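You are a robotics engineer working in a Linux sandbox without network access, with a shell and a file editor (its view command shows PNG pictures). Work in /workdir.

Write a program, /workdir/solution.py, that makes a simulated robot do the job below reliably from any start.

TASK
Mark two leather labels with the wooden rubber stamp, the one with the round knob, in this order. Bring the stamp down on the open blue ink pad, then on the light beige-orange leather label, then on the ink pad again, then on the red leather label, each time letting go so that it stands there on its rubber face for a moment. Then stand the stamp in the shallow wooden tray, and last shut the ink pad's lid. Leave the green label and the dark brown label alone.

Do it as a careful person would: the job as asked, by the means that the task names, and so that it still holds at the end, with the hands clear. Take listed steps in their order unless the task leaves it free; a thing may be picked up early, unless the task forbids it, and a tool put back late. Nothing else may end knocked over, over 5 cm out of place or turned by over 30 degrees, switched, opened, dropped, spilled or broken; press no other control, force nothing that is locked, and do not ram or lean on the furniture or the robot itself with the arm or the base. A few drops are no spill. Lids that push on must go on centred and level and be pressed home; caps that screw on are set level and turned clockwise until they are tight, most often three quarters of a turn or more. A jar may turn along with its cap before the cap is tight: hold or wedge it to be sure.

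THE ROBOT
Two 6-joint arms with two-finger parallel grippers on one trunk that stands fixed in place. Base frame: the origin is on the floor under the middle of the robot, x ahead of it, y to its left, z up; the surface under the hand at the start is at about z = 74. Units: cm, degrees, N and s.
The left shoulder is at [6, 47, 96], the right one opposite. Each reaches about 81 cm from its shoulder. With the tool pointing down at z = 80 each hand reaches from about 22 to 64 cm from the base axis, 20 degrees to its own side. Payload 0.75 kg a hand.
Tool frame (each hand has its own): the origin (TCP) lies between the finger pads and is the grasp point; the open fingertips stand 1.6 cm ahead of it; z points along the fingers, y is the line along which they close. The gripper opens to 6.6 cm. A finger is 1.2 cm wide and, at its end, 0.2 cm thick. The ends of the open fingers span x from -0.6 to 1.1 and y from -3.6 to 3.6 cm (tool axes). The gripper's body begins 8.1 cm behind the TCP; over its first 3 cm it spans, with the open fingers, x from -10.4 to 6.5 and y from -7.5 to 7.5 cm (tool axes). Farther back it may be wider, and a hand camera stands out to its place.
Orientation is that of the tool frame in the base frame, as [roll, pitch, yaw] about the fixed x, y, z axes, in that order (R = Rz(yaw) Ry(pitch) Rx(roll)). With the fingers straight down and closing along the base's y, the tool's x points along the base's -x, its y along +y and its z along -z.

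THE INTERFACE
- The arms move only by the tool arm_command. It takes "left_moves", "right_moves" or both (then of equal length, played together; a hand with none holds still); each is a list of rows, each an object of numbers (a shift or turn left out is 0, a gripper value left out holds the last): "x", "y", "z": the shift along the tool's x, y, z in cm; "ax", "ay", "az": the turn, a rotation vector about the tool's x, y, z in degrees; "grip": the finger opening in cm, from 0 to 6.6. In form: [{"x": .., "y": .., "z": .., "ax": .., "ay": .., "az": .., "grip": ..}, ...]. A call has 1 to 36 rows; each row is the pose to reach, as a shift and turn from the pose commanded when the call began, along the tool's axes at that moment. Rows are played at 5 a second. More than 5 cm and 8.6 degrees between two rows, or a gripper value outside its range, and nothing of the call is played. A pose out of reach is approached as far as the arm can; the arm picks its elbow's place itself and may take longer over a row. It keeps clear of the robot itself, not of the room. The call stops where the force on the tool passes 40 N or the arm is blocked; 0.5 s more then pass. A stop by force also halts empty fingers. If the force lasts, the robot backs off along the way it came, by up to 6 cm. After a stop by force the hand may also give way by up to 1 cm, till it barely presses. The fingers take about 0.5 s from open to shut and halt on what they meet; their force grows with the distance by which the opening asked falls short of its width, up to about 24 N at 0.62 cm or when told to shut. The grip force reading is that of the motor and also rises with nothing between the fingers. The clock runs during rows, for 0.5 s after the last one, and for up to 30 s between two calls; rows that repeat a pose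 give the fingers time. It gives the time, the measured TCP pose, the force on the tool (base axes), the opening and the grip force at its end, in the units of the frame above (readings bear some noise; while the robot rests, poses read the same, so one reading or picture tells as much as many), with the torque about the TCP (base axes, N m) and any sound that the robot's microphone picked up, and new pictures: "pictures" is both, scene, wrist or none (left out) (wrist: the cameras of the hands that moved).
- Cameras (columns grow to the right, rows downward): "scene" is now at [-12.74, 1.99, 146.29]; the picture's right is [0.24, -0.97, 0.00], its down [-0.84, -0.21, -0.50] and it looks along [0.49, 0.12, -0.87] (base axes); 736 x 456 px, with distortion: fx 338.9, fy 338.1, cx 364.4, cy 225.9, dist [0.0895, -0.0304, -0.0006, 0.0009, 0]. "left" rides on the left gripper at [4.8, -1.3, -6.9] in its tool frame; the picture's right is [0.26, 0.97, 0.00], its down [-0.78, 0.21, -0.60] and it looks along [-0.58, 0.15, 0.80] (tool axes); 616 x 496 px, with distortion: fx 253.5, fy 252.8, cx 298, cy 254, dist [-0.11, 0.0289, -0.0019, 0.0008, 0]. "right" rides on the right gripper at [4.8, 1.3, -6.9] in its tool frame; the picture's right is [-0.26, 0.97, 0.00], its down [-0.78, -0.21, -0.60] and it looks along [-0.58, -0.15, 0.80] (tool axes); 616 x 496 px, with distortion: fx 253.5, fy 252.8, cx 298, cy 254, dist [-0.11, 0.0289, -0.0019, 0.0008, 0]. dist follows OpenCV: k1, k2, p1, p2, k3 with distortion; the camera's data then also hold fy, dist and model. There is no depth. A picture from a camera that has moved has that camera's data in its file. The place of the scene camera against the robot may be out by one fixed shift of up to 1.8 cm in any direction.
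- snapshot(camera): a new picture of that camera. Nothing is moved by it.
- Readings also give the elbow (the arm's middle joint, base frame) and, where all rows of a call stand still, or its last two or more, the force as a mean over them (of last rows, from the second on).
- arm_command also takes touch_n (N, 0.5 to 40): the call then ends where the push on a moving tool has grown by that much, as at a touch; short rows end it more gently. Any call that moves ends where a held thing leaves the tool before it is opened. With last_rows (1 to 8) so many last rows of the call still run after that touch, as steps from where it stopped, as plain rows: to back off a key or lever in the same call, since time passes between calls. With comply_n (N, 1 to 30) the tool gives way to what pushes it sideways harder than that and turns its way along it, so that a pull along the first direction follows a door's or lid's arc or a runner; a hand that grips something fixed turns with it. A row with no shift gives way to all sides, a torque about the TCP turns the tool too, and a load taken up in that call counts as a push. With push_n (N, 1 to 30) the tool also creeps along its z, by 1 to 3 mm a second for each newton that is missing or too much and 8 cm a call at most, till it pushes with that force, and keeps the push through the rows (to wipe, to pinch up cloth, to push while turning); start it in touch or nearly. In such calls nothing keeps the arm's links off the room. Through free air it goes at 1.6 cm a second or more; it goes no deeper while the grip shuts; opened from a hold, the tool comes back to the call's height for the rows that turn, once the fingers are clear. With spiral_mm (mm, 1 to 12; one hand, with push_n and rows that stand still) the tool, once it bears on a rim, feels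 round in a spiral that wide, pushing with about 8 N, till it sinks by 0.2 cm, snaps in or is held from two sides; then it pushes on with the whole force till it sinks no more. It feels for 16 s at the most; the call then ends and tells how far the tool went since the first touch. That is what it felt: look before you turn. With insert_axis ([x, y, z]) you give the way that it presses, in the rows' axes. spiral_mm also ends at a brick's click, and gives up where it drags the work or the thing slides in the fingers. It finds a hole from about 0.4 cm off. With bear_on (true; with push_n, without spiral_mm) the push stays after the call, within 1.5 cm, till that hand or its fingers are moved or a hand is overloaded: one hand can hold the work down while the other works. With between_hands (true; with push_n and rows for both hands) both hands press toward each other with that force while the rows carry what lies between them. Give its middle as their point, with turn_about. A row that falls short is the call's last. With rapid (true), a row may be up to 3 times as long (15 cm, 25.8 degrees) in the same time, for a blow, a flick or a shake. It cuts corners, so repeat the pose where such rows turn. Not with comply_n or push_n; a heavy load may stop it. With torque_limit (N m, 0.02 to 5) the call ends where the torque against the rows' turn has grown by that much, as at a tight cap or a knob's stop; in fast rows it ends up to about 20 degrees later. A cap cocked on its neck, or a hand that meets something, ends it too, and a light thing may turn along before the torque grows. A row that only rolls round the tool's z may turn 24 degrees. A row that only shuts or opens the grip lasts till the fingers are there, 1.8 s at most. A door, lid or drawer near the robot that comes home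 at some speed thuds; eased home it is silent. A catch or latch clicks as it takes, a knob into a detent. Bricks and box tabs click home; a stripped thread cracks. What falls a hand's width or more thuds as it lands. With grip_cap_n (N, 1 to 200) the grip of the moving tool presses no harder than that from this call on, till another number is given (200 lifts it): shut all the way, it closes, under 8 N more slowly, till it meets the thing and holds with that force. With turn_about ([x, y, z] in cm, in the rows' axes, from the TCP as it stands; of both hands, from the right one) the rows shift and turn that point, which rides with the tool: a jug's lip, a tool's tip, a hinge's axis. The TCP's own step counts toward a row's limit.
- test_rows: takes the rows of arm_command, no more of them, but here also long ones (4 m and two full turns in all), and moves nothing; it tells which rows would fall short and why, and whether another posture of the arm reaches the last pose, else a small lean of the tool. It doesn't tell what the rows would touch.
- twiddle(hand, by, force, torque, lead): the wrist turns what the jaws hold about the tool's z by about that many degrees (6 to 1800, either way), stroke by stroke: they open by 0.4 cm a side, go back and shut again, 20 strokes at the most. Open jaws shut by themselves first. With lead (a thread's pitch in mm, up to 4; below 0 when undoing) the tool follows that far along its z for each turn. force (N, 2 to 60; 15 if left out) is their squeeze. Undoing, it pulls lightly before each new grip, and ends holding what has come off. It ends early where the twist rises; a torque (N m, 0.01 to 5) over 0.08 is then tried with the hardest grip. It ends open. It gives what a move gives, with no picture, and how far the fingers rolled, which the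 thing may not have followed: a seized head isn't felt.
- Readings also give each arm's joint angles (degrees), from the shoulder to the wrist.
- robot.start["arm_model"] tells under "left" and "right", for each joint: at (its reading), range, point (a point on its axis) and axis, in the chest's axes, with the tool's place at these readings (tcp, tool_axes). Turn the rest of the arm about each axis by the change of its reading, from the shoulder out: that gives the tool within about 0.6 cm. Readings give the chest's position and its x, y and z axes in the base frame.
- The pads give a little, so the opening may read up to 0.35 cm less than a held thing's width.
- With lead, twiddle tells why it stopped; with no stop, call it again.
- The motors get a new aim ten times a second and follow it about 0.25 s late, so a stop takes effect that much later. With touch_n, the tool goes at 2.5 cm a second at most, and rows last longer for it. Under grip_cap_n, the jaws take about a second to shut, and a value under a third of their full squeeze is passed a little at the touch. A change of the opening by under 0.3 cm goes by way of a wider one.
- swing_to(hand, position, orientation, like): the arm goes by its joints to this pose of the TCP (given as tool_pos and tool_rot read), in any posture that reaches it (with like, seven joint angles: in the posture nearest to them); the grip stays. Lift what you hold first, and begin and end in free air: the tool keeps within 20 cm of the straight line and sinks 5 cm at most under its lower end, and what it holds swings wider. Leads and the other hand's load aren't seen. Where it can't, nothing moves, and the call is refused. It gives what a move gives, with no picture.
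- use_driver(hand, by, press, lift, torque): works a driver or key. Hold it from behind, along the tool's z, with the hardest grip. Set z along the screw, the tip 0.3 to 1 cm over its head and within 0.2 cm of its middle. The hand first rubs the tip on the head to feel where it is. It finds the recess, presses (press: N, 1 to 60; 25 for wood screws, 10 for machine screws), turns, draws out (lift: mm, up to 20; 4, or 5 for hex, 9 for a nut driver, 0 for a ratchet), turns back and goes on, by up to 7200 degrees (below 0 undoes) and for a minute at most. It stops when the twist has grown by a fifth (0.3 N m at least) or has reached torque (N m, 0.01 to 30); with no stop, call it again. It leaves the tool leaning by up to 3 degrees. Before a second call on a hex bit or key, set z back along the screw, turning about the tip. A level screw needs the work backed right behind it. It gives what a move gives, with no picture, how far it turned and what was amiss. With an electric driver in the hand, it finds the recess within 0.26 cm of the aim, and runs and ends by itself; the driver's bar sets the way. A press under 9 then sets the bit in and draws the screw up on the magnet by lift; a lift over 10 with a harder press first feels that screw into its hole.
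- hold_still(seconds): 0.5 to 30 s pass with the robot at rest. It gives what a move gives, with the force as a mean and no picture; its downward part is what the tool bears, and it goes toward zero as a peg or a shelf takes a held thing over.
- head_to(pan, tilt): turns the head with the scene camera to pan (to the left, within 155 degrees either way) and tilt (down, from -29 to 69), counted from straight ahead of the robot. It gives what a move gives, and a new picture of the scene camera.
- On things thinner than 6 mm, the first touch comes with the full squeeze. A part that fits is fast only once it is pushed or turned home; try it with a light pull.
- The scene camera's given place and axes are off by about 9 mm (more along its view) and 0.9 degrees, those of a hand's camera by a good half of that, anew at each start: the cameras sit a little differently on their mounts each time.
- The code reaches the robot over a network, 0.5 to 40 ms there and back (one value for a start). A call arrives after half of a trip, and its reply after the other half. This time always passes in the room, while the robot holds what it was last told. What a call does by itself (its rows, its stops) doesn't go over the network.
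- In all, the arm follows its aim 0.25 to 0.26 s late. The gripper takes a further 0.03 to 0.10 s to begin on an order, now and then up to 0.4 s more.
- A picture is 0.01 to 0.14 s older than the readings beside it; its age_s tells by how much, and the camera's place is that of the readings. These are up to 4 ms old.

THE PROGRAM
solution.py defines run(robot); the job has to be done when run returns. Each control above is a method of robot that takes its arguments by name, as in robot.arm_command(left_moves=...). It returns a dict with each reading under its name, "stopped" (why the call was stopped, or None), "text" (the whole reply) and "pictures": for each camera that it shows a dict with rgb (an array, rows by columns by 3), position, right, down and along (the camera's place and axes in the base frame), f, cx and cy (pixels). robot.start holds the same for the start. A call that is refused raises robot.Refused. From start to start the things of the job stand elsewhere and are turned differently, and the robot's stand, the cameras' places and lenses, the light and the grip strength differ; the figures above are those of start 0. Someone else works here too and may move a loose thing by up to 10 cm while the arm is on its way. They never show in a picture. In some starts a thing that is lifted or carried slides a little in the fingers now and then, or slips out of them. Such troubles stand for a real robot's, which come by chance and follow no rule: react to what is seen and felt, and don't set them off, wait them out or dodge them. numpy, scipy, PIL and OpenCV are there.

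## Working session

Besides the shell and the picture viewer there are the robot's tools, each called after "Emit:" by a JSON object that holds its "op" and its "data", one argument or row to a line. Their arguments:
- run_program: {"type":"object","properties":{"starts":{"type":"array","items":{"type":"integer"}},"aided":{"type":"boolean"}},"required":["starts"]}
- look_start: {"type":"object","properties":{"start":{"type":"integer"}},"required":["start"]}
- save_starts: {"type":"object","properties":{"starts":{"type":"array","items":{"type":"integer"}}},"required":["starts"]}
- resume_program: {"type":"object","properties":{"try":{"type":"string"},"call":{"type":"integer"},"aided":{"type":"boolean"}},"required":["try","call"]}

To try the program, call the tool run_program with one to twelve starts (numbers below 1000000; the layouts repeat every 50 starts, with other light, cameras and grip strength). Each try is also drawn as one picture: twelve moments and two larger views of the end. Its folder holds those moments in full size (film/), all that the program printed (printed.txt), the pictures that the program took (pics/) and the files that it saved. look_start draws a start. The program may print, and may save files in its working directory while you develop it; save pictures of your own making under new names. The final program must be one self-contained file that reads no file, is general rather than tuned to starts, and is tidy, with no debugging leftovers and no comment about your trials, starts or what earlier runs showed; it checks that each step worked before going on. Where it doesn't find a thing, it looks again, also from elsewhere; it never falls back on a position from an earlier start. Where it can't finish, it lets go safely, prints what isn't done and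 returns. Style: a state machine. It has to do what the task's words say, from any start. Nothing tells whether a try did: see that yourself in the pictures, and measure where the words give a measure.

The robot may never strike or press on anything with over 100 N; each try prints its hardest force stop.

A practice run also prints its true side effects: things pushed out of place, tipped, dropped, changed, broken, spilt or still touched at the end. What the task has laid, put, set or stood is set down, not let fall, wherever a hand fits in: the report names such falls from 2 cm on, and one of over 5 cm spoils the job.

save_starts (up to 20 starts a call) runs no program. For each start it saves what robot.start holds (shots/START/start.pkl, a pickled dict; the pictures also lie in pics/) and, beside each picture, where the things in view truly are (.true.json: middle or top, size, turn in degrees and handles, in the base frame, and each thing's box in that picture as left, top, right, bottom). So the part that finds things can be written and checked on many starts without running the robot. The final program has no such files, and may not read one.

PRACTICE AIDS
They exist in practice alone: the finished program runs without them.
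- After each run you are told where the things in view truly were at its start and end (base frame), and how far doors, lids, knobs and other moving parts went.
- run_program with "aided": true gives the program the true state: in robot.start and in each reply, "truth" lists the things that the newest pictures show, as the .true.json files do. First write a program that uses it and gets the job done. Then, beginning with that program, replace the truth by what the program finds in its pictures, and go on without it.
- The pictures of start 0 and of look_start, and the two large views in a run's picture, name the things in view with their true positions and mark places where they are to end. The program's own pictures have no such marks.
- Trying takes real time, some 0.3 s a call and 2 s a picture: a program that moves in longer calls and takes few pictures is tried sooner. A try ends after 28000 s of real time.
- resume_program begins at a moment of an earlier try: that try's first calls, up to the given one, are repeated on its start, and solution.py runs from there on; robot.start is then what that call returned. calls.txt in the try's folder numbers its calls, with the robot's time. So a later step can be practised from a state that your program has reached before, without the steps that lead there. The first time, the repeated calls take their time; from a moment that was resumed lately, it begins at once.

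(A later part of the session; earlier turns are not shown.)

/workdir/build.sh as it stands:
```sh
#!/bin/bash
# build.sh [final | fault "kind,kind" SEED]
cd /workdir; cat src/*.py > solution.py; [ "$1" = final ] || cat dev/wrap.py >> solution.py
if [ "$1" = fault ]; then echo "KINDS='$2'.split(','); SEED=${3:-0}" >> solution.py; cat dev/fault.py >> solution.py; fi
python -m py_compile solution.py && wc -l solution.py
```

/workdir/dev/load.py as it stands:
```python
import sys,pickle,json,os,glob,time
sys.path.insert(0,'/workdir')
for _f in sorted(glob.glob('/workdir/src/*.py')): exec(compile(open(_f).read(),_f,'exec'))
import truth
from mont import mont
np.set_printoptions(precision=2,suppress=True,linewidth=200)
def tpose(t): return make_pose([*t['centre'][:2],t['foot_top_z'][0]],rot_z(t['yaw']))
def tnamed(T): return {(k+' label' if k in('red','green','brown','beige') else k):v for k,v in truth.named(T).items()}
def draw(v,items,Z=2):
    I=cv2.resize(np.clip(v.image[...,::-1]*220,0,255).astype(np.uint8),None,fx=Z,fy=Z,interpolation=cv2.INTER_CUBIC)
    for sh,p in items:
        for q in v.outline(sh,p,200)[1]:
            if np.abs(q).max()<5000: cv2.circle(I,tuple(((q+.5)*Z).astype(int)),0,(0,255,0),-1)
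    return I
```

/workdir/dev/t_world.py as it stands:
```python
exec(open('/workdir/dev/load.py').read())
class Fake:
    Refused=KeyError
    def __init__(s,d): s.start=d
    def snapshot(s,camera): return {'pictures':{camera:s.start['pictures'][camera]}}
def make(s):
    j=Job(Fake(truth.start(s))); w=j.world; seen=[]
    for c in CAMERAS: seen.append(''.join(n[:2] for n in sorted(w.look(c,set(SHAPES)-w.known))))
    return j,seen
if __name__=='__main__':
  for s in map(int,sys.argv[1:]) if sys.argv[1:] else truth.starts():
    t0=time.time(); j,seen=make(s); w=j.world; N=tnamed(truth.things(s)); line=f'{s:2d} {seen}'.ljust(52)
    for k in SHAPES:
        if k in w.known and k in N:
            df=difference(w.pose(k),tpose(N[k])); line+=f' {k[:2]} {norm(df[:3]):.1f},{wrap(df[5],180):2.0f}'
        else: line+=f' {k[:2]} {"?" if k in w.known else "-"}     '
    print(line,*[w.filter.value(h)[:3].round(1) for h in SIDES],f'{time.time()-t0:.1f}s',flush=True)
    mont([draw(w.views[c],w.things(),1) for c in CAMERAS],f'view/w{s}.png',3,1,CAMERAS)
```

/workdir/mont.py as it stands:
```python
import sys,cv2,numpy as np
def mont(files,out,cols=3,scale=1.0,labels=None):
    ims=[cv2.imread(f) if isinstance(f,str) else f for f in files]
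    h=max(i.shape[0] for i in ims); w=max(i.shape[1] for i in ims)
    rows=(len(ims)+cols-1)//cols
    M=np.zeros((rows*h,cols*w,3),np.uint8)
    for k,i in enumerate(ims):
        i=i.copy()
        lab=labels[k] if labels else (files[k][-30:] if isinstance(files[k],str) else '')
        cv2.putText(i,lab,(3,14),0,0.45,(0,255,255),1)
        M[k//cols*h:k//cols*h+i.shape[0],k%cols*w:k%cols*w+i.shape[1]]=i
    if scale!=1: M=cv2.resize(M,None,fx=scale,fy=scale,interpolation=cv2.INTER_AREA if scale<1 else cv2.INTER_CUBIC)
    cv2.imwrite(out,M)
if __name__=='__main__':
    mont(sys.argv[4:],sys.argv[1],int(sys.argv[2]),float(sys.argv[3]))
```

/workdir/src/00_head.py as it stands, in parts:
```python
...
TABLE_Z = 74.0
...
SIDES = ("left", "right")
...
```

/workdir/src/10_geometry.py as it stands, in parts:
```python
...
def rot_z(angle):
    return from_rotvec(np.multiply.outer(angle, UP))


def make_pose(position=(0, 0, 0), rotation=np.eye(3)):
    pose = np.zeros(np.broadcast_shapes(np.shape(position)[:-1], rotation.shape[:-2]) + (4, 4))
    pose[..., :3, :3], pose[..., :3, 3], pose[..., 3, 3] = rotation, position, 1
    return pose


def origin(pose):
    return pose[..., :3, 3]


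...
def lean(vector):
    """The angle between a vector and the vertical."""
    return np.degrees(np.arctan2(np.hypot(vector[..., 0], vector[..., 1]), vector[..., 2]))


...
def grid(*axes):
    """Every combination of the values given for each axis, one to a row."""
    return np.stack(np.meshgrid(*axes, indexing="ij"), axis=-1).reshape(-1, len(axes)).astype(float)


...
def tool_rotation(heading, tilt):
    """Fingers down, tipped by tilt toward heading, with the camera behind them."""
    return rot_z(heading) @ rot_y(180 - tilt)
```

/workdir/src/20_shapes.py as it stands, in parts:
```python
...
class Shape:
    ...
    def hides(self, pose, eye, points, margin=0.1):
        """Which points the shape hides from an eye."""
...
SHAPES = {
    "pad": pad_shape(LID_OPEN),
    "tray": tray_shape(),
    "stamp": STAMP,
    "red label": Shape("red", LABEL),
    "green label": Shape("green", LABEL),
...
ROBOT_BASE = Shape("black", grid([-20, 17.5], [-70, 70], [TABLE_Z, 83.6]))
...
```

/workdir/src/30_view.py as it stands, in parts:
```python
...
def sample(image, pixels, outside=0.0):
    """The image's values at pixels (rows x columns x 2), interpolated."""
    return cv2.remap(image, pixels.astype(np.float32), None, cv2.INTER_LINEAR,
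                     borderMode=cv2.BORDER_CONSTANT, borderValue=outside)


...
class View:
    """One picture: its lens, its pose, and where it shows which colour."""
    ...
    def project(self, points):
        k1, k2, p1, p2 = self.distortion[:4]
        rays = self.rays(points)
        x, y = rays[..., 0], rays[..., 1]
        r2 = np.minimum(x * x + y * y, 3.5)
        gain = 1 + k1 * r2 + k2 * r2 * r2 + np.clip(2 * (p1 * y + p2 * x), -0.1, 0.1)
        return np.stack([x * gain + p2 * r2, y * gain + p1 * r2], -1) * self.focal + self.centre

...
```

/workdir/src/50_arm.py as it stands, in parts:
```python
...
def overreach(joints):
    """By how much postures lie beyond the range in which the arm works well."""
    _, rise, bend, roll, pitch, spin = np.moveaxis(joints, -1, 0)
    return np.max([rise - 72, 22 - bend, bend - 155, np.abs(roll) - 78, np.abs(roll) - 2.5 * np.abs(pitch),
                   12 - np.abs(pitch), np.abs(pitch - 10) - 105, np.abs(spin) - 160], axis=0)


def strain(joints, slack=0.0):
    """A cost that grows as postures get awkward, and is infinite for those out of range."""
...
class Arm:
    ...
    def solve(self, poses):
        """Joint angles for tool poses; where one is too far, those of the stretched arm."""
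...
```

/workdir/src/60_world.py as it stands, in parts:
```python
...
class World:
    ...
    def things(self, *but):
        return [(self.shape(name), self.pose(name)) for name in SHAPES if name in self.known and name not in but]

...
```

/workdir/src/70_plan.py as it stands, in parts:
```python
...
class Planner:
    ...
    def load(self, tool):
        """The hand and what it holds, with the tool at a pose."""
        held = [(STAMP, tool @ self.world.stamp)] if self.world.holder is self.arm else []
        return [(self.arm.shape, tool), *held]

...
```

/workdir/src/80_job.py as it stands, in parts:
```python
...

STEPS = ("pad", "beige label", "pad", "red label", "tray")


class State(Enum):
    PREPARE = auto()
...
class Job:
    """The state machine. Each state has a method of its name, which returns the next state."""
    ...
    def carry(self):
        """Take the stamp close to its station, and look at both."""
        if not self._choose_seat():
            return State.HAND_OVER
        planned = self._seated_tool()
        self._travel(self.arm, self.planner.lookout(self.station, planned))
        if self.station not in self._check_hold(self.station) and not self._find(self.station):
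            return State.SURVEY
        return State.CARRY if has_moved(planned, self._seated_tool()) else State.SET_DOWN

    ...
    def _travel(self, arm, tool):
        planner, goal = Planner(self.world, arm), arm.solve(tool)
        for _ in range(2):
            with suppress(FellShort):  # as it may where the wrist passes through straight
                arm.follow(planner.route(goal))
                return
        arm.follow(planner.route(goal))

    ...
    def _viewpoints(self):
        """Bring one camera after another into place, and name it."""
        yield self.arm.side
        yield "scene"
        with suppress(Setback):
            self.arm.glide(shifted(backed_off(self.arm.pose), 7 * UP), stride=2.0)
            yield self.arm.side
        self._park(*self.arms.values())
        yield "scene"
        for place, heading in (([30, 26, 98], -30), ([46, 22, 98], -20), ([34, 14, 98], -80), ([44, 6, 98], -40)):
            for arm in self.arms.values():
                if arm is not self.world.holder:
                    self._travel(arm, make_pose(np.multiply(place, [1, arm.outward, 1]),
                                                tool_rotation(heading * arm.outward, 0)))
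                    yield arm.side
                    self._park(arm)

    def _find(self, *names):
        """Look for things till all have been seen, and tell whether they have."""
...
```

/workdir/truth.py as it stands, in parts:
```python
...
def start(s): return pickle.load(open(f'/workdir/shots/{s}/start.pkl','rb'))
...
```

View /workdir/view/a.png

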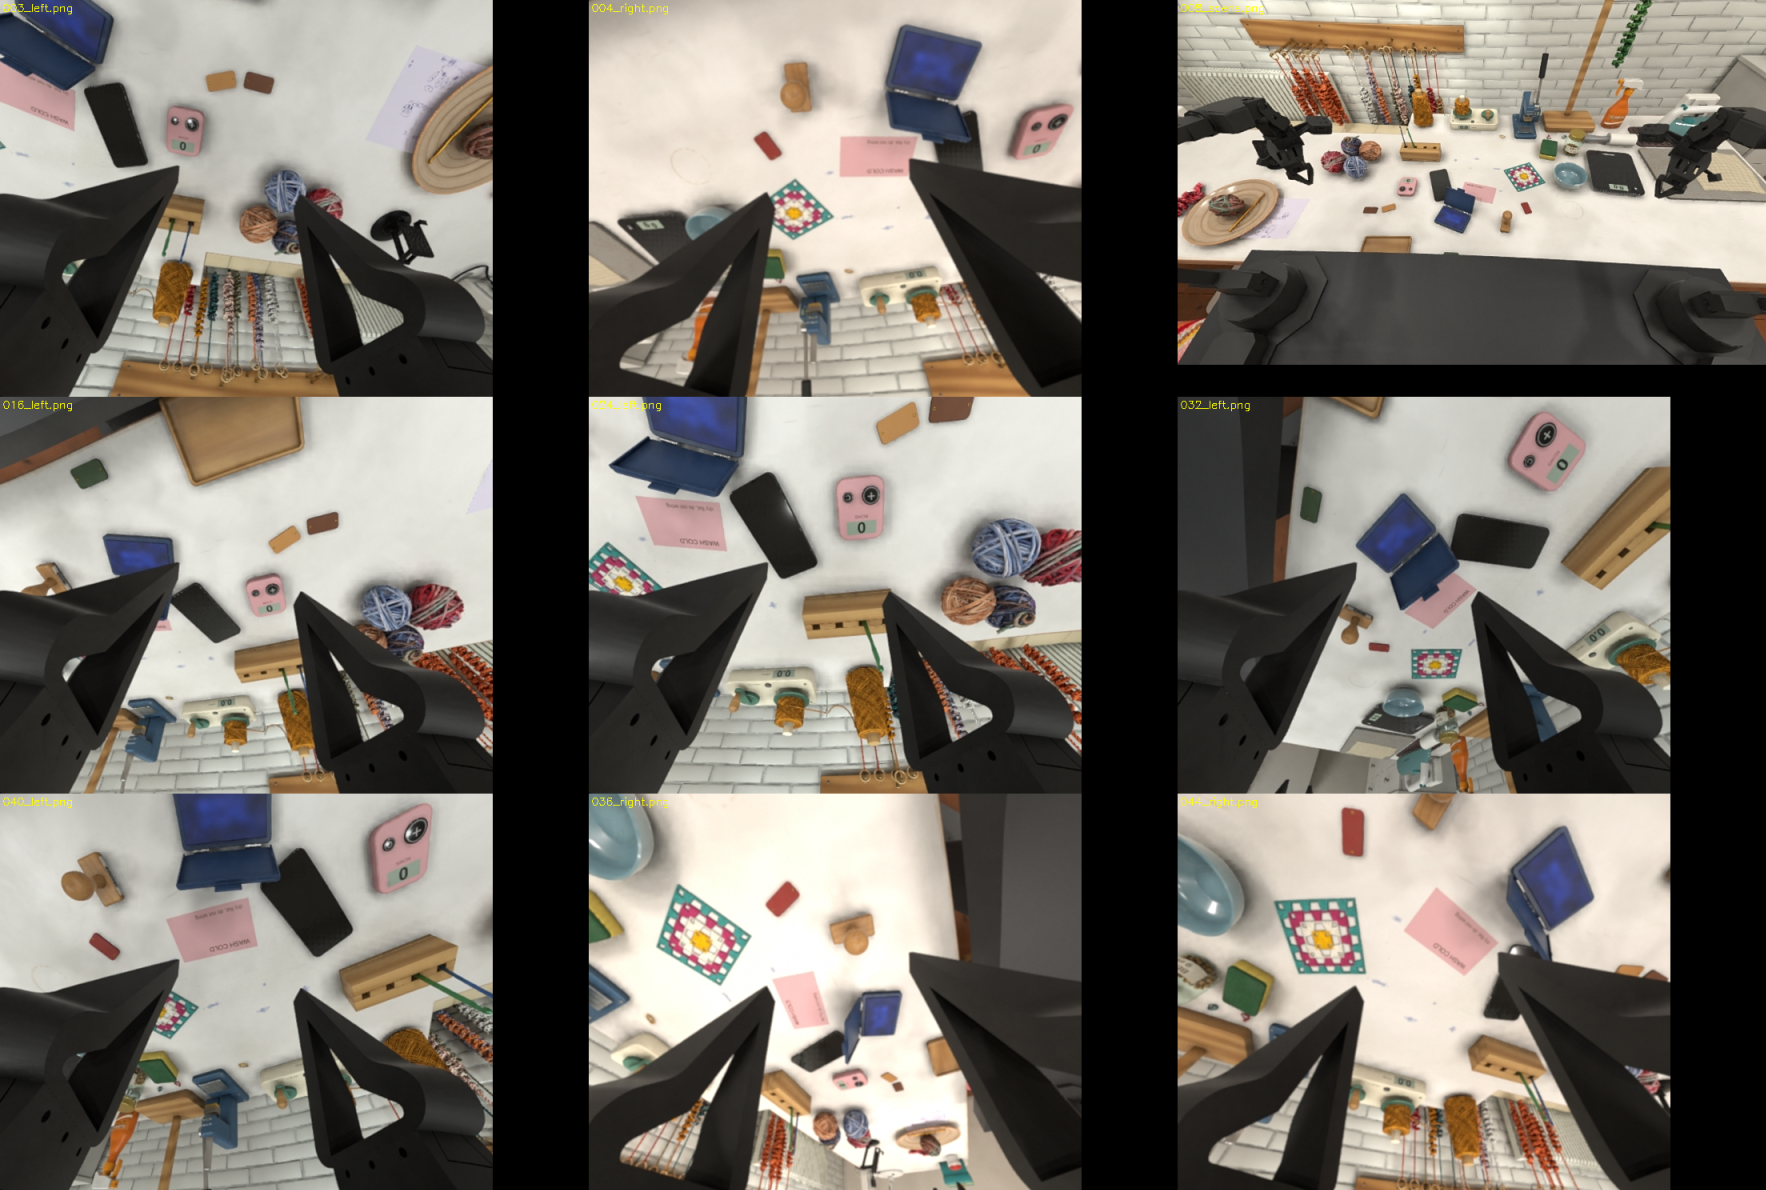

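```bash
cd /workdir && export OMP_NUM_THREADS=1 OPENBLAS_NUM_THREADS=1; ls shots | tr '\n' ' '; cat dev/mkplaces.py; cat dev/t_feas.py; cat truth.py; python - <<'EOF'
import pickle,numpy as np
p=pickle.load(open('/workdir/dev/places.pkl','rb'))
print(type(p), len(p)); k=list(p)[0] if isinstance(p,dict) else 0; print(p[k])
EOF
```

```text
0 1 10 11 12 13 14 15 16 17 18 19 2 20 21 22 23 24 25 26 27 28 29 3 30 31 32 33 34 35 36 37 4 5 6 7 8 9 __name__='x'; exec(open('/workdir/dev/t_world.py').read())
out={}
for s in truth.starts():
    j,seen=make(s); w=j.world; N=tnamed(truth.things(s))
    out[s]=dict(poses={k:(tpose(N[k]) if k in N else w.pose(k)) for k in SHAPES if k in N or k in w.known},err={h:j.arms[h].error for h in SIDES},start={k:v for k,v in truth.start(s).items() if k!='pictures'})
    print(s,*out[s]['err'].values(),set(SHAPES)-w.known,max(distance(w.pose(k),tpose(N[k])) for k in w.known if k in N).round(1))
pickle.dump(out,open('dev/places.pkl','wb'))
exec(open('/workdir/dev/replay.py').read())
j,w,l=restore('16/116',8)
w.known={'stamp'}
x,y,turn=grid(range(24,53,7),range(-36,37,9),range(0,360,15)).T
up=make_pose(np.c_[x,y,np.full(len(x),TABLE_Z)],rot_z(turn))
for si,st in enumerate(World.STAMP_LYING):
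  print('stance',si,'rows x, cols y; digits = of 12 turns feasible')
  for X in (60,52,44,36,28):
    row=[]
    for Y in (28,18,8,0):
        s=''
        for T in range(0,360,30):
            w.stamp=make_pose([X,Y,TABLE_Z],rot_z(T-bearing(st[:3,2])))@st; ok=0
            for arm in j.arms.values():
                p=Planner(w,arm); g,c=p.pickups()
                if not len(g): continue
                ok=max(ok,1)
                keep=lean(-g[:,:3,2])<75; g,c=g[keep],c[keep]
                if not len(g): continue
                far=make_pose([50,0,TABLE_Z]); c=c+[p._crowding(far@gg,far) for gg in g]
                cc=strain(arm.solve(up[:,None]@g))+c
                if np.isfinite(cc).any(): ok=2;break
            s+='.o#'[ok]
        row.append(s)
    print(X,*row)
import json,pickle,os,numpy as np
def things(s):
    th={}
    for c in ['scene','left','right']:
        for t in json.load(open(f'/workdir/shots/{s}/pics/000_{c}.true.json'))['things']:
            k=(t['name'],tuple(t.get('centre',t.get('top'))))
            if k not in th: th[k]=t
    return list(th.values())
def start(s): return pickle.load(open(f'/workdir/shots/{s}/start.pkl','rb'))
def starts(): return sorted(int(x) for x in os.listdir('/workdir/shots'))
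def named(T):
    """truth list -> dict by my names (labels told apart by where they lie; dev only)"""
    o={}
    for t in T:
        if 'centre' not in t: continue
        n={'rubber stamp':'stamp','ink pad':'pad','label tray':'tray','ink pad lid':'lid','row counter':'counter'}.get(t['name'])
        if n: o[n]=t
    L=[t for t in T if t['name']=='leather label']
    c=o.get('counter')
    for t in L:
        d=np.subtract(t['centre'],c['centre'])[:2] if c else np.array([99,99])
        if np.abs(d-[-10.5,11]).max()<.3: o['brown']=t
        elif np.abs(d-[-26.5,-19]).max()<.3: o['green']=t
        elif 'pad' in o: o['beige' if t['centre'][1]>o['pad']['centre'][1] else 'red']=t
    return o
<class 'dict'> 38
{'poses': {'pad': array([[ 9.97564050e-01, -6.97564737e-02,  0.00000000e+00,
         4.82000000e+01],
       [ 6.97564737e-02,  9.97564050e-01,  0.00000000e+00,
         6.60000000e+00],
       [ 0.00000000e+00,  0.00000000e+00,  1.00000000e+00,
         7.40000000e+01],
       [ 0.00000000e+00,  0.00000000e+00,  0.00000000e+00,
         1.00000000e+00]]), 'tray': array([[-0.27563736, -0.9612617 ,  0.        , 38.7       ],
       [ 0.9612617 , -0.27563736,  0.        , 26.        ],
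       [ 0.        ,  0.        ,  1.        , 74.        ],
       [ 0.        ,  0.        ,  0.        ,  1.        ]]), 'stamp': array([[ 0.35836795,  0.93358043,  0.        , 42.2       ],
       [-0.93358043,  0.35836795,  0.        , -3.4       ],
       [ 0.        ,  0.        ,  1.        , 74.        ],
       [ 0.        ,  0.        ,  0.        ,  1.        ]]), 'red label': array([[ -0.37460659,   0.92718385,   0.        ,  49.        ],
       [ -0.92718385,  -0.37460659,   0.        , -14.        ],
       [  0.        ,   0.        ,   1.        ,  74.        ],
       [  0.        ,   0.        ,   0.        ,   1.        ]]), 'green label': array([[ 2.22044605e-16,  1.00000000e+00,  0.00000000e+00,
         3.60000000e+01],
       [-1.00000000e+00,  2.22044605e-16,  0.00000000e+00,
         6.20000000e+00],
       [ 0.00000000e+00,  0.00000000e+00,  1.00000000e+00,
         7.40000000e+01],
       [ 0.00000000e+00,  0.00000000e+00,  0.00000000e+00,
         1.00000000e+00]]), 'brown label': array([[ 2.22044605e-16,  1.00000000e+00,  0.00000000e+00,
         5.20000000e+01],
       [-1.00000000e+00,  2.22044605e-16,  0.00000000e+00,
         3.62000000e+01],
       [ 0.00000000e+00,  0.00000000e+00,  1.00000000e+00,
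         7.40000000e+01],
       [ 0.00000000e+00,  0.00000000e+00,  0.00000000e+00,
         1.00000000e+00]]), 'beige label': array([[-0.66913061,  0.74314483,  0.        , 53.4       ],
       [-0.74314483, -0.66913061,  0.        , 26.3       ],
       [ 0.        ,  0.        ,  1.        , 74.        ],
       [ 0.        ,  0.        ,  0.        ,  1.        ]])}, 'err': {'left': array([ 0.13063498, -0.20043872,  0.08546573, -0.50542488, -2.06066154,
        1.71863745]), 'right': array([ 0.0685409 ,  0.02892216,  0.30092233, -0.45409183, -0.79836104,
       -0.10548243])}, 'start': {'stopped': None, 'text': 'time_s: 0.0\nleft_tool_pos: [34.93, 22.97, 101.38]\nleft_tool_rot: [179.6, -0.5, 179.9]\nleft_force: [1.1, 0.9, 0.4]\nleft_ft_torque: [0.01, 0.0, -0.01]\nleft_gripper_width: 6.59\nleft_gripper_force: 0.1\nleft_joint angles: [39.7, 4.2, 0.0, 93.7, 0.1, 82.8, 39.6]\nleft_elbow: [12.2, 41.71, 125.41]\nright_tool_pos: [35.0, -4.96, 96.95]\nright_tool_rot: [-179.3, -0.4, -179.9]\nright_force: [0.8, 0.8, -0.5]\nright_ft_torque: [0.0, 0.01, 0.05]\nright_gripper_width: 6.59\nright_gripper_force: 0.0\nright_joint angles: [55.4, 33.1, 0.0, 58.7, 0.0, 89.0, 55.3]\nright_elbow: [18.11, -29.29, 117.83]\nchest position: [0.0, 0.01, 96.0]\nchest axes: [[1.0, -0.0002, 0.0], [0.0002, 1.0, 0.0], [0.0, 0.0, 1.0]]\nhead pan, tilt: [14.0, 60.0]', 'time_s': 0.0, 'left_tool_pos': [34.93, 22.97, 101.38], 'left_tool_rot': [179.6, -0.5, 179.9], 'left_force': [1.1, 0.9, 0.4], 'left_ft_torque': [0.01, 0.0, -0.01], 'left_gripper_width': 6.59, 'left_gripper_force': 0.1, 'left_joint angles': [39.7, 4.2, 0.0, 93.7, 0.1, 82.8, 39.6], 'left_elbow': [12.2, 41.71, 125.41], 'right_tool_pos': [35.0, -4.96, 96.95], 'right_tool_rot': [-179.3, -0.4, -179.9], 'right_force': [0.8, 0.8, -0.5], 'right_ft_torque':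 [0.0, 0.01, 0.05], 'right_gripper_width': 6.59, 'right_gripper_force': 0.0, 'right_joint angles': [55.4, 33.1, 0.0, 58.7, 0.0, 89.0, 55.3], 'right_elbow': [18.11, -29.29, 117.83], 'chest position': [0.0, 0.01, 96.0], 'chest axes': [[1.0, -0.0002, 0.0], [0.0002, 1.0, 0.0], [0.0, 0.0, 1.0]], 'head pan, tilt': [14.0, 60.0], 'arm_model': {'left': {'at': [39.68, 4.19, 0.0, 93.74, 0.07, 82.77, 39.56], 'range': [[-175.0, 175.0], [-104.0, 70.0], [0.0, 0.0], [2.0, 178.0], [-175.0, 175.0], [-105.0, 126.0], [-175.0, 175.0]], 'point': [[6.0, 47.0, -4.8], [6.0, 47.0, 0.0], [6.0, 47.0, 0.0], [12.26, 41.81, 29.49], [27.5, 29.16, 26.73], [35.13, 22.84, 25.35], [35.02, 22.91, 14.88]], 'axis': [[0.0, 0.0, -1.0], [0.6385, 0.7696, 0.0], [0.0, 0.0, 0.0], [0.6385, 0.7696, 0.0], [-0.7623, 0.6324, 0.1378], [0.6383, 0.7698, -0.0012], [0.01, -0.0067, 0.9999]], 'slides': [False, False, False, False, False, False, False], 'tcp': [34.93, 22.97, 5.38], 'tool_axes': [[-1.0, 0.0011, 0.0092], [0.0012, 1.0, 0.0067], [-0.0092, 0.0067, -0.9999]]}, 'right': {'at': [55.4, 33.09, 0.0, 58.74, 0.01, 88.99, 55.27], 'range': [[-175.0, 175.0], [-104.0, 70.0], [0.0, 0.0], [2.0, 178.0], [-175.0, 175.0], [-105.0, 126.0], [-175.0, 175.0]], 'point': [[6.0, -47.0, -4.81], [6.0, -47.0, 0.0], [6.0, -47.0, 0.0], [18.13, -29.41, 21.88], [29.48, -12.95, 21.24], [35.16, -4.73, 20.92], [35.07, -4.85, 10.45]], 'axis': [[0.0, 0.0, 1.0], [-0.8232, 0.5678, 0.0], [0.0, 0.0, 0.0], [-0.8232, 0.5678, 0.0], [0.5675, 0.8227, -0.032], [-0.8232, 0.5678, 0.0001], [-0.0082, -0.0117, -0.9999]], 'slides': [False, False, False, False, False, False, False], 'tcp': [35.0, -4.96, 0.95], 'tool_axes': [[-1.0, -0.0015, 0.0075], [-0.0016, 0.9999, -0.0117], [-0.0074, -0.0117, -0.9999]]}}}}
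```

Emit:
{"op": "save_starts", "data": {
  "starts": [38,39,40,41,42,43]
}}

```text
shots/38: start.pkl, pics/000_scene.true.json, pics/000_right.true.json, pics/000_left.true.json
shots/39: start.pkl, pics/000_scene.true.json, pics/000_right.true.json, pics/000_left.true.json
shots/40: start.pkl, pics/000_scene.true.json, pics/000_right.true.json, pics/000_left.true.json
shots/41: start.pkl, pics/000_scene.true.json, pics/000_right.true.json, pics/000_left.true.json
shots/42: start.pkl, pics/000_scene.true.json, pics/000_right.true.json, pics/000_left.true.json
shots/43: start.pkl, pics/000_scene.true.json, pics/000_right.true.json, pics/000_left.true.json
```

```bash
cd /workdir && export OMP_NUM_THREADS=1 OPENBLAS_NUM_THREADS=1; cat > dev/t_ranges.py <<'EOF'
exec(open('/workdir/dev/load.py').read())
P=pickle.load(open('/workdir/dev/places.pkl','rb'))
for s in range(38,44):
    N=tnamed(truth.things(s)); P[s]=dict(poses={k:tpose(N[k]) for k in SHAPES if k in N},err={h:np.zeros(6) for h in SIDES},start={k:v for k,v in truth.start(s).items() if k!='pictures'})
P[43]['poses']['tray']=make_pose([21.8,28.5,74],rot_z(-89))
for s in P:
    N=tnamed(truth.things(s))
    if 'counter' in N: P[s]['poses']['row counter']=tpose(N['counter'])
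pickle.dump(P,open('/workdir/dev/places2.pkl','wb'))
rel={k:[] for k in ('stamp','pad','tray','beige label','red label')}; C=[]
for s in P:
    p=P[s]['poses']
    if 'row counter' not in p: continue
    c=origin(p['row counter'])[:2]; C.append(c)
    for k in rel:
        if k in p: rel[k].append(origin(p[k])[:2]-c)
C=np.array(C); print('counter x',np.sort(C[:,0]).round(0)); print('counter y',np.sort(C[:,1]).round(0))
for k in rel:
    r=np.array(rel[k]); a=np.array([origin(P[s]['poses'][k])[:2] for s in P if k in P[s]['poses']])
    print(k,'rel',r.min(0),r.max(0),'abs x',np.sort(a[:,0])[[0,1,2,-3,-2,-1]],'y',np.sort(a[:,1])[[0,1,2,-3,-2,-1]])
EOF
python dev/t_ranges.py; cat dev/t_plan.py; cat dev/t_moved.py | head -60
```

```text
counter x [45. 47. 48. 49. 49. 50. 50. 51. 51. 51. 51. 51. 52. 52. 52. 52. 53. 53. 53. 53. 53. 54. 54. 56. 56. 57. 57. 58. 58. 58. 58. 58. 58. 58. 58. 58. 58. 62. 62. 62. 62. 62. 62. 62.]
counter y [17. 17. 17. 17. 17. 17. 21. 21. 22. 22. 22. 22. 22. 22. 22. 22. 22. 22. 24. 24. 25. 25. 25. 25. 26. 27. 27. 27. 27. 27. 27. 27. 27. 27. 27. 28. 28. 28. 29. 30. 32. 32. 32. 33.]
stamp rel [-31.2 -45.4] [ -7.7 -23.1] abs x [23.9 24.9 25.1 46.4 46.7 47.1] y [-24.2 -22.9 -21.4   1.9   3.9   5.8]
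pad rel [-22.1 -26.9] [-11.8 -10.8] abs x [30.7 31.  31.8 46.4 48.2 49.1] y [-4.4 -1.5 -1.3 14.9 16.2 19.1]
tray rel [-28.7  -8.6] [-14.6   8. ] abs x [21.8 25.4 27.  39.5 40.9 47.9] y [12.9 13.  14.8 32.3 34.4 34.8]
beige label rel [-21.4 -10.4] [-1.3  7.5] abs x [31.6 35.1 35.8 53.4 54.  55.5] y [12.1 12.1 12.8 33.6 34.5 34.7]
red label rel [-23.1 -46.5] [  4.6 -23.9] abs x [25.  25.9 28.3 59.4 62.1 62.2] y [-26.8 -25.  -24.6  -1.3   3.8   8.1]
exec(open('/workdir/dev/load.py').read())
P=pickle.load(open('dev/places.pkl','rb'))
def setup(s):
    j=Job(type('R',(),dict(start=P[s]['start']))); w=j.world
    for k,p in P[s]['poses'].items():
        if k=='stamp': w.stamp=p
        else: w.filter.reset(k,[*origin(p)[:2],bearing(p[:,0])],[.1,.1,1])
        w.known.add(k)
    return j,w
if __name__=='__main__':
  for s in map(int,sys.argv[1:]) if sys.argv[1:] else P:
    j,w=setup(s); line=f'{s:2d}'; t0=time.time()
    for st in STEPS:
        j.arm,p=j._best_arm(lambda p:p.transfer(st)); g=p.grasp
        if g is None:
            line+=f' | {st[:3]} NONE            '; w.stamp=w.pose(st)@make_pose(STATIONS[st].seat); continue
        w.holder=j.arm; w.stamp=inv(g)
        if p.seat is None:
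            m=j.planner.meeting(st); A=j.arm; j.arm=j.planner.other
            if m.seat is None: line+=' | NO MEETING'; break
            line+=f' | HO t{lean(-g[:3,2]):.0f} h{bearing(g[:,2]):.0f} c{m.cost:.0f} {origin(m.seat).round()} l{lean(m.seat[:3,2]):.0f} gap{gap([(hand_shape(AJAR),g)],extents([(hand_shape(AJAR),m.grasp)])):.1f} {A.solve(m.seat@g)[3:].round()} {j.arm.solve(m.seat@m.grasp)[3:].round()}'
            g=m.grasp; w.holder=j.arm; w.stamp=inv(g)
        seat=j.planner.delivery(st,g[None],slack=7).seat; w.holder=None; w.stamp=w.pose(st)@seat
        line+=f' | {st[:3]} {j.arm.side[0]} t{lean(-g[:3,2]):2.0f} a{wrap(bearing(seat[:,0]),180):3.0f} o{norm(origin(seat)[:2]):.0f} c{p.cost:2.0f}' if p.cost>3 else f' | {j.arm.side[0]}'
    j.arm,sk=j._best_arm(Planner.lid_stroke); sk=sk.tools
    line+=' | lid '+('NONE' if sk is None else f'{j.arm.side[0]} t{lean(-sk[0][:3,2]):.0f} x{sk[0][0,3]:.0f}')
    print(line,f'{time.time()-t0:.0f}s',flush=True)
import pickle,sys,glob,numpy as np
for d in sorted(glob.glob('/workdir/runs/'+sys.argv[1])):
    try: G=pickle.load(open(d+'/log.pkl','rb'))
    except Exception: continue
    last={}
    for i,(c,k,r) in enumerate(G['calls']):
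        for t in r.get('truth') or []:
            if t['name'] in('leather label','ink pad','label tray') and 'centre' in t:
                p=np.array(t['centre'][:2]); L=last.setdefault(t['name'],[])
                dd=[np.linalg.norm(p-q) for q in L]
                if not L or min(dd)>0.7:
                    if L and i>12: print(d[-12:],'call',i+1,c,t['name'],p,'from',L[int(np.argmin(dd))])
                    L.append(p)
```

```bash
cd /workdir && export OMP_NUM_THREADS=1 OPENBLAS_NUM_THREADS=1; cat > dev/t_cover.py <<'EOF'
exec(open('/workdir/dev/load.py').read())
S=truth.start(43); j=Job(type('R',(),dict(start=S))); V={}; MASK={}
for h in SIDES:
    v=View(S['pictures'][h]); v.mount=inv(j.arms[h].pose)@v.pose; V[h]=v
    dark=(v.image.max(axis=2)<0.42).astype(np.uint8); dark=cv2.morphologyEx(dark,cv2.MORPH_OPEN,np.ones((5,5),np.uint8))
    M=np.mean([(View(truth.start(s)['pictures'][h]).image.max(axis=2)<0.42) for s in range(0,40,4)],axis=0)>0.75
    M=np.pad(M,1,constant_values=True).astype(np.uint8); M=cv2.dilate(M,np.ones((31,31),np.uint8))[1:-1,1:-1]; MASK[h]=1-M.astype(np.float32)
xs=np.arange(17,70,2); ys=np.arange(50,-51,-2)
G=grid(xs,ys,[TABLE_Z])
def seen(h,tool):
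    v=V[h]; v.pose=tool@v.mount
    ok=sample(MASK[h],v.project(G)[None])[0]>0.5
    d=G-origin(v.pose); ok&=~ROBOT_BASE.hides(np.eye(4),origin(v.pose),G+[1,0,0]); ok&=lean(-d)<48
    return ok.reshape(len(xs),len(ys))
def tool(h,place,heading,tilt):
    o=j.arms[h].outward; return make_pose(np.multiply(place,[1,o,1]),tool_rotation(heading*o,tilt))
def whole(m,r):
    return cv2.erode(m.astype(np.uint8),cv2.getStructuringElement(cv2.MORPH_ELLIPSE,(r,r)),borderType=cv2.BORDER_REPLICATE)
def show(L):
    ms=[seen(h,tool(h,*l)) for l in L for h in SIDES]
    a=sum(whole(m,3) for m in ms); b=sum(whole(m,7) for m in ms)
    for i in range(len(xs))[::-1]: print(xs[i],''.join('.123456789'[min(k,9)] for k in a[i]),' ',''.join('.123456789'[min(k,9)] for k in b[i]))
    for l in L: q=j.arms['left'].solve(tool('left',*l)); print(l,q.round(),strain(q).round(1))
if __name__=='__main__':
    show([([30,26,98],-30,0),([46,22,98],-20,0),([34,14,98],-80,0),([44,6,98],-40,0)])
    C=[([x,y,z],hd,t) for x in (26,30,34,38,42,46) for y in range(0,50,6) for z in (98,102) for hd in (-120,-100,-80,-60,-40,-20,0,20) for t in (0,-15)]
    C=[c for c in C if strain(j.arms['left'].solve(tool('left',*c)))<1.0 and overreach(j.arms['left'].solve(tool('left',*c)))<-8]; print(len(C))
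    W=[[ (whole(m:=seen(h,tool(h,*c)),3),whole(m,7)) for h in SIDES] for c in C]; W=np.array(W).sum(axis=1)
    wt=np.outer((xs>18)*(xs<66)*np.where(xs>58,.4,1),(np.abs(ys-4)<42))
    wt=np.array([wt,wt*(xs<56)[:,None]*(xs>20)[:,None]*(ys>-16)])
    def score(tot): return (wt*(1-0.25**tot)).sum(axis=(-1,-2,-3))/wt.sum()
    for n in (4,5):
        ch=[]
        for it in range(3*n):
            if len(ch)==n: ch.pop(0)
            tot=W[ch].sum(axis=0) if ch else 0; sc=score(W+tot); ch.append(int(sc.argmax()))
        print(n,sc.max()); show([C[k] for k in ch])
EOF
python dev/t_cover.py
```

```text
69 ...........11121111111222222211111112211...........   .............11111111...121...11111111.............
67 ...........11222111112222222221111112221...........   ..............111111....121....1111111.............
65 ............2222211222122222122211122222...........   ..............11111....11211...1111111.............
63 ..111.....1123333233211222222223323333331......11..   ..............21111..111121111..111112.............
61 ..1111...112333334333122222221233433333311....1111.   ............112111..11111221111..111221............
59 .1111111.1233333444422222222221444333333311.1111111   ...........11233211.11112221111..1233311...........
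57 111111112234443333433222222222234333444432211111111   ...111.....12333321..11222221....23333311.....1111.
55 111111112334444444333222222222224444444433211111111   .1111111..1233333211.112222211.1122333322...1111111
53 111111112234444444431233222232233444444432211111111   111111111122343332111111222111111223443211111111111
51 112211112234444444443333323332334444444432111111211   111111111112244443111111121111112334443211111111111
49 122221111224444444444555455455444444444432111112222   111111111111244444321111111111123344442111111111111
47 222222111124444444445644666646544444444421111122222   111111111111124444421112211211114444431111111111111
45 222222211122444444445556666655544444444321111222222   122211111111123344332234333332233443321111111111222
43 222222222222334444454566666665444444433222222222222   11111......12223322333345655333332333221111....1111
41 222222222222233344445666666666554443333222222222222   1111111...1111121111144566644321111211111....111111
39 111111111112233333255666666665554443332222211111111   111111111111111211111234444432111111111111111111111
37 111111111111133333233566666655432233321111111111111   111111111111111.1111133334333322111.111111111111111
35 111111111111113332233334444433332233311111111111111   111111111111111.1112232211.22222222.111111111111111
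33 111111111111113333233333343333332333311111111111111   111111111111111.12222211.....222221.111111111111111
31 11111111111111233333332211.222233333211111111111111   ...1111111111111122211........1222.11111111111111..
29 111111111111112333333322211.12333333111111111111111   .......1111111111.111.........111111111111111......
27 ...1111111111111333322222222222333211111111111111..   ...........1111111211.........11211111111..........
25 .......11111111122222222222222222221111111111......   ..............111112211111....2211111..............
23 ...........111111222222322232222221111111..........   ..................1221111211112211.................
21 ..............11122222232222222222111..............   ....................2211.1111122...................
19 ..................2222233212222222.................   ....................121...11112....................
17 ..................122222322222222..................   ....................122...11122....................
([30, 26, 98], -30, 0) [-41.   6. 100.   0.  74. -11.] 0.0
([46, 22, 98], -20, 0) [-32.  35.  62.   0.  84. -12.] 0.0
([34, 14, 98], -80, 0) [-50.  27.  73.   0.  80.  30.] 0.1
([44, 6, 98], -40, 0) [-47.  61.  15.   0. 104.  -7.] inf
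1376
4 0.9637669906873093
69 111111222222321222222211..1122222222212222222211111   11111111222...11122211......112222211...12221111111
67 111112222223311222222221111122222222222322222221111   11111111222...11122211......112222211....2221111111
65 111222222333311222222222222222222222221333322222211   11111112221..1111222211....11112222111...2222111111
63 122222233333211222222332233223222222211333333222221   .111122222111111122211111111111122211111.2222221111
61 222222333333311222233322234332322222212333333322222   ...22222232111111222111222221111222111111332222211.
59 122222233333311222222433465433433222222333333322222   .1112222233111111222111122221111222111112332222211.
57 112222233333321223333333666443333333322333333222221   111122222221111112211111223321112221111223322221111
55 112222223333222333333245666444333333322333333222211   111122222222111112111222224222222221122223222221111
53 112222223333222333332336666543343333322333332222211   111122222222221113222222323322222322222222222221111
51 112222223333322333343345666643444333223333322222211   111122222212222223222223333333222322222222222221111
49 112333222333322333443345666543344433223333322223211   .1112222222222222322233334333332232222222222222111.
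47 112333322333332344443445565544344444233333222333311   ...122222221222222223332343333332322222222222221...
45 .1333333223333344443344555554434444433333322333331.   ....2222222222222233332334333333332222222222222....
43 ..333333333333345444444544554433554433333233333331.   ....2322222112223333332334332333333312222222223....
41 ..2333333333334455545545444545445544433343333333311   ....13332111122223333223343322333322221112223321...
39 .11333333333334455545554444555545444333433333333211   ....1333211112223224323333332233223222111133331111.
37 222333333333333335555555555455555443333343333333112   ...112332221123332233233323333222233321122233211111
35 222344434433333334456565666556654333333334433343222   .11112232222333333233243323432222333333222233211111
33 222334444433333334446666666566544333333334444443222   222112232233333332222121222231122223333332232211112
31 222334444433433445545566887766655444443334444433222   222223323333333222233222222222322222233333332222222
29 222333444443344444445554676565544334433334444433222   222223333333332222223333222233222222223333333322222
27 222333444443344433445444464444543333333334444333222   122223334333322233322223444433333322223333333322222
25 222333444443334333344444444444433333333334444333222   111223333333322233333333223333333222223333233322222
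23 122333344443334333333334444433333332333344443333222   111112233333322223332222222222333222223333233322111
21 112333344443333433333333223333333333333444443333222   111112222233322222222222222222222222223332333311111
19 111222234444333333332222222222333323333444433333111   111111222133332221222222222222211222233333333111111
17 111122224444333343322222222222233223333444433331111   111111222233332221222222222222211222233333333111111
([34, 12, 102], -20, -15) [-48.  39.  48.  -7. 106. -29.] 0.2
([34, 24, 102], -80, -15) [-44.  20.  76.   9.  96.  36.] 0.1
([46, 30, 102], -100, -15) [-29.  29.  63.  14.  92.  71.] 0.5
([34, 18, 102], 0, -15) [-41.  28.  66. -10.  98. -42.] 0.2
5 0.9828158372179026
69 111111111111221223333322112233333332212111111111111   11111111111...111223221....1223332211...11111111111
67 111111111112211223333332332233333332222211111111111   11111111111...111223221....1223332211....1111111111
65 111111111222322333333334444433333332332332211111111   1111111111...11112233221..122223322111...1111111111
63 111222123333222333333454455444333333322333332122111   .111111111.11111123322222322222232211111.1111111111
61 112222333333322333344544455554433333323333333422211   ...11111121122111233222344432222332111222221111111.
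59 .22233333333322333334655666555644333333333333432221   ....11112332221112332223444422223321112233321111...
57 112333343333332434455556666555554444433333334333321   ...121222232221112322233445542223321112333322111...
55 113333333333333544455466766565554444433333344333321   .1112322223322111322233444544333332112333322223111.
53 113333334333333544443557776665444444533333343333321   111133222233321114333333334333333422223332222331111
51 113333334433334444444446788754444444433333433333311   111133322223322224333334313333333432223332222331111
49 113444333443344444444445888754444444443344433334311   111123332223322234333343221433333432223322223321111
47 112444433444444544454456676655454445444444333444311   111123333222322333333332233343333433223322333321111
45 113444443344444544444556556655554445444444334444311   111122333332343333333322343333333333343233333221111
43 113344444444444564566555445555557555444443444443321   111123333332233333332323343333223333233333333231111
41 112344444444445566766645444545667655544454444443322   111123343222233223323333343333422322332223333332111
39 122334444444445566766554444555567555444544444433322   111123343222233342144333333333432243332222443322221
37 333334444444444447775555555455577554444454444433223   .11223333332234443234333323334322344432233333322221
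35 333444545544444446676565666556676544444445544344333   .11123333333444444244343323433322444444333333322111
33 233444555544444446667666666566666544444445555444332   222112332344444444344333333333343444444443233211112
31 222344455544544557766666887777777655554445554444222   222223323344444444455444444444544444444444322222222
29 222333445554455557777777887777777655544445554333222   222223332234444444453333232344444444444442233322222
27 222333335554455556777777798877776655444445533333222   122223333223344455433323444434444444443332233322222
25 222333333444445556676666676777756655444444433333222   111223333223333454444444323344444334333322233322222
23 122333333443345556555556666655555654443344333333222   111112233223333324443333334433444323333322233322111
21 112333333443333556555555445555554554333444333333222   111112222222333322233444444443332223333222333311111
19 111222233344333345554444444444544533333443333333111   111111222122333321223444444433311223333223333111111
17 111122223344333344544444444444345333333443333331111   111111222222333321223444444433311223333223333111111
([34, 12, 102], -20, -15) [-48.  39.  48.  -7. 106. -29.] 0.2
([30, 18, 102], -80, -15) [-54.  24.  71.   7.  98.  26.] 0.1
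([46, 30, 102], -100, -15) [-29.  29.  63.  14.  92.  71.] 0.5
([34, 18, 102], 0, -15) [-41.  28.  66. -10.  98. -42.] 0.2
([38, 18, 102], -40, -15) [-42.  37.  51.  -1. 107.  -2.] 0.0
```

```bash
cd /workdir && export OMP_NUM_THREADS=1 OPENBLAS_NUM_THREADS=1; cat > e.py <<'EOF'
from dev.ed import *
sub('80','''        for place, heading in (([30, 26, 98], -30), ([46, 22, 98], -20), ([34, 14, 98], -80), ([44, 6, 98], -40)):
            for arm in self.arms.values():
                if arm is not self.world.holder:
                    self._travel(arm, make_pose(np.multiply(place, [1, arm.outward, 1]),
                                                tool_rotation(heading * arm.outward, 0)))
''','''        for x, y, heading in SEARCH_POSES:
            for arm in self.arms.values():
                if arm is not self.world.holder:
                    self._travel(arm, make_pose([x, y * arm.outward, 102], tool_rotation(heading * arm.outward, -15)))
''')
sub('80','''STEPS = ("pad", "beige label", "pad", "red label", "tray")
''','''STEPS = ("pad", "beige label", "pad", "red label", "tray")
# Where the left hand looks down from (x, y, heading); with their mirror images they cover the table.
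SEARCH_POSES = ((34, 24, -80), (34, 18, 0), (46, 30, -100), (36, 16, -35))
''')
sub('80','''and not self._find(self.station):
            return State.SURVEY
''','''and not self._find(self.station):
            return State.PUT_ASIDE  # that frees both hands for the search
''')
EOF
python e.py; ./build.sh; awk 'length>120' src/*.py; cat > /tmp/c.py <<'EOF'
__name__='x'; exec(open('/workdir/dev/t_cover.py').read())
show([([x,y,102],h,-15) for x,y,h in SEARCH_POSES])
EOF
python /tmp/c.py; sed -i 's/places.pkl/places2.pkl/' dev/t_plan.py; python dev/t_plan.py 43
```

```text
1721 solution.py
69 111111222222321112222211..1122222221112222222211111   11111111222...11111211......112221111...12221111111
67 111112222223311112222221111122222222112322222221111   11111111222...11111211......112221111....2221111111
65 111222222333311112222222222122222221111333322222211   11111112221..1111112211....11112211111...2222111111
63 122222233333211122222232233222222221111333333222221   .111122222111111111211111111111121111111.2222221111
61 222232333333311122222322234332222222112333333322222   ...22222232111111122111122211111211111111332222211.
59 122333233333311122223433465433433222122333333333222   .1112222233111111122111222221111221111112332222211.
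57 112333233333321123344433666443443333222333333333321   111122222221111111211122223331112211111223322221111
55 113333323333222333434345666444444333222333333333321   111122222222111111111223324332222211122223222221111
53 123333333333222333332446666544443333222333333333322   111132222222221113222222434422222322222222222222111
51 223333334333322333343356666654444333223333333333322   111233222212222223222223353333222322222222222232221
49 223333333433322333443346666643344433323333433333322   .22233322222222223222333344333322322222222222332221
47 223333333443333344443445665544344444343334333333322   111233332221222222223332343333332332222222223332111
45 123333333344444444433445555544344444444444333333321   111133333222222232333323343323333333222222233331111
43 113333333344444454444445444544335544444443333333311   111123333331123343333223343322233344232223333331111
41 112333333334444455545544444435445544444443333333311   111113333222233333332223343322223333332223333321111
39 111333333333334455545544444544545444333433333333211   111113332222233332242233333322222233332222333311111
37 222333333333333335555545555444555443333343333333112   111112332222233332222233323333211233332222233211111
35 222344434433333334456455666555554333333334433343222   111112232222333333222243323432211333333222233211111
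33 222334444433333334446555666555544333333334444443222   112112232233333332211121222231111223333332232211111
31 222334444433333334445555665555544333333334444433222   111113323333333222222122222222212222233333332221111
29 112333444443333333334443555454433223333334444433221   111112223333332222222222222222222222223333332211111
27 111223444443333322334433364444432222333334444332111   111112223223322222222212222222222222223332222211111
25 111222334443333222344444444444433322333334443222111   1111122222222122222222221.1222222222212222122211111
23 111222233333333233333334444433333322333343332222111   111112222222211112221211122222222221112222122211111
21 111222233332223333333333223333333223322333332222111   111112222122211111.22222222222112111112221222211111
19 111222223333222213332222222222332222222333322222111   11111122212222111...222222222111.111122222222111111
17 111122223333222221322222222222222212222333322221111   11111122222222111...222222222111.111122222222111111
([34, 24, 102], -80, -15) [-44.  20.  76.   9.  96.  36.] 0.1
([34, 18, 102], 0, -15) [-41.  28.  66. -10.  98. -42.] 0.2
([46, 30, 102], -100, -15) [-29.  29.  63.  14.  92.  71.] 0.5
([36, 16, 102], -35, -15) [-45.  37.  52.  -3. 106. -10.] 0.0
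43 | r | l | l | r | HO t52 h180 c13 [ 28. -16.  77.] l0 gap1.1 [-37. -35.  15.] [-39.  47.  71.] | tra l t38 a-80 o1 c16 | lid l t0 x0 3s
```

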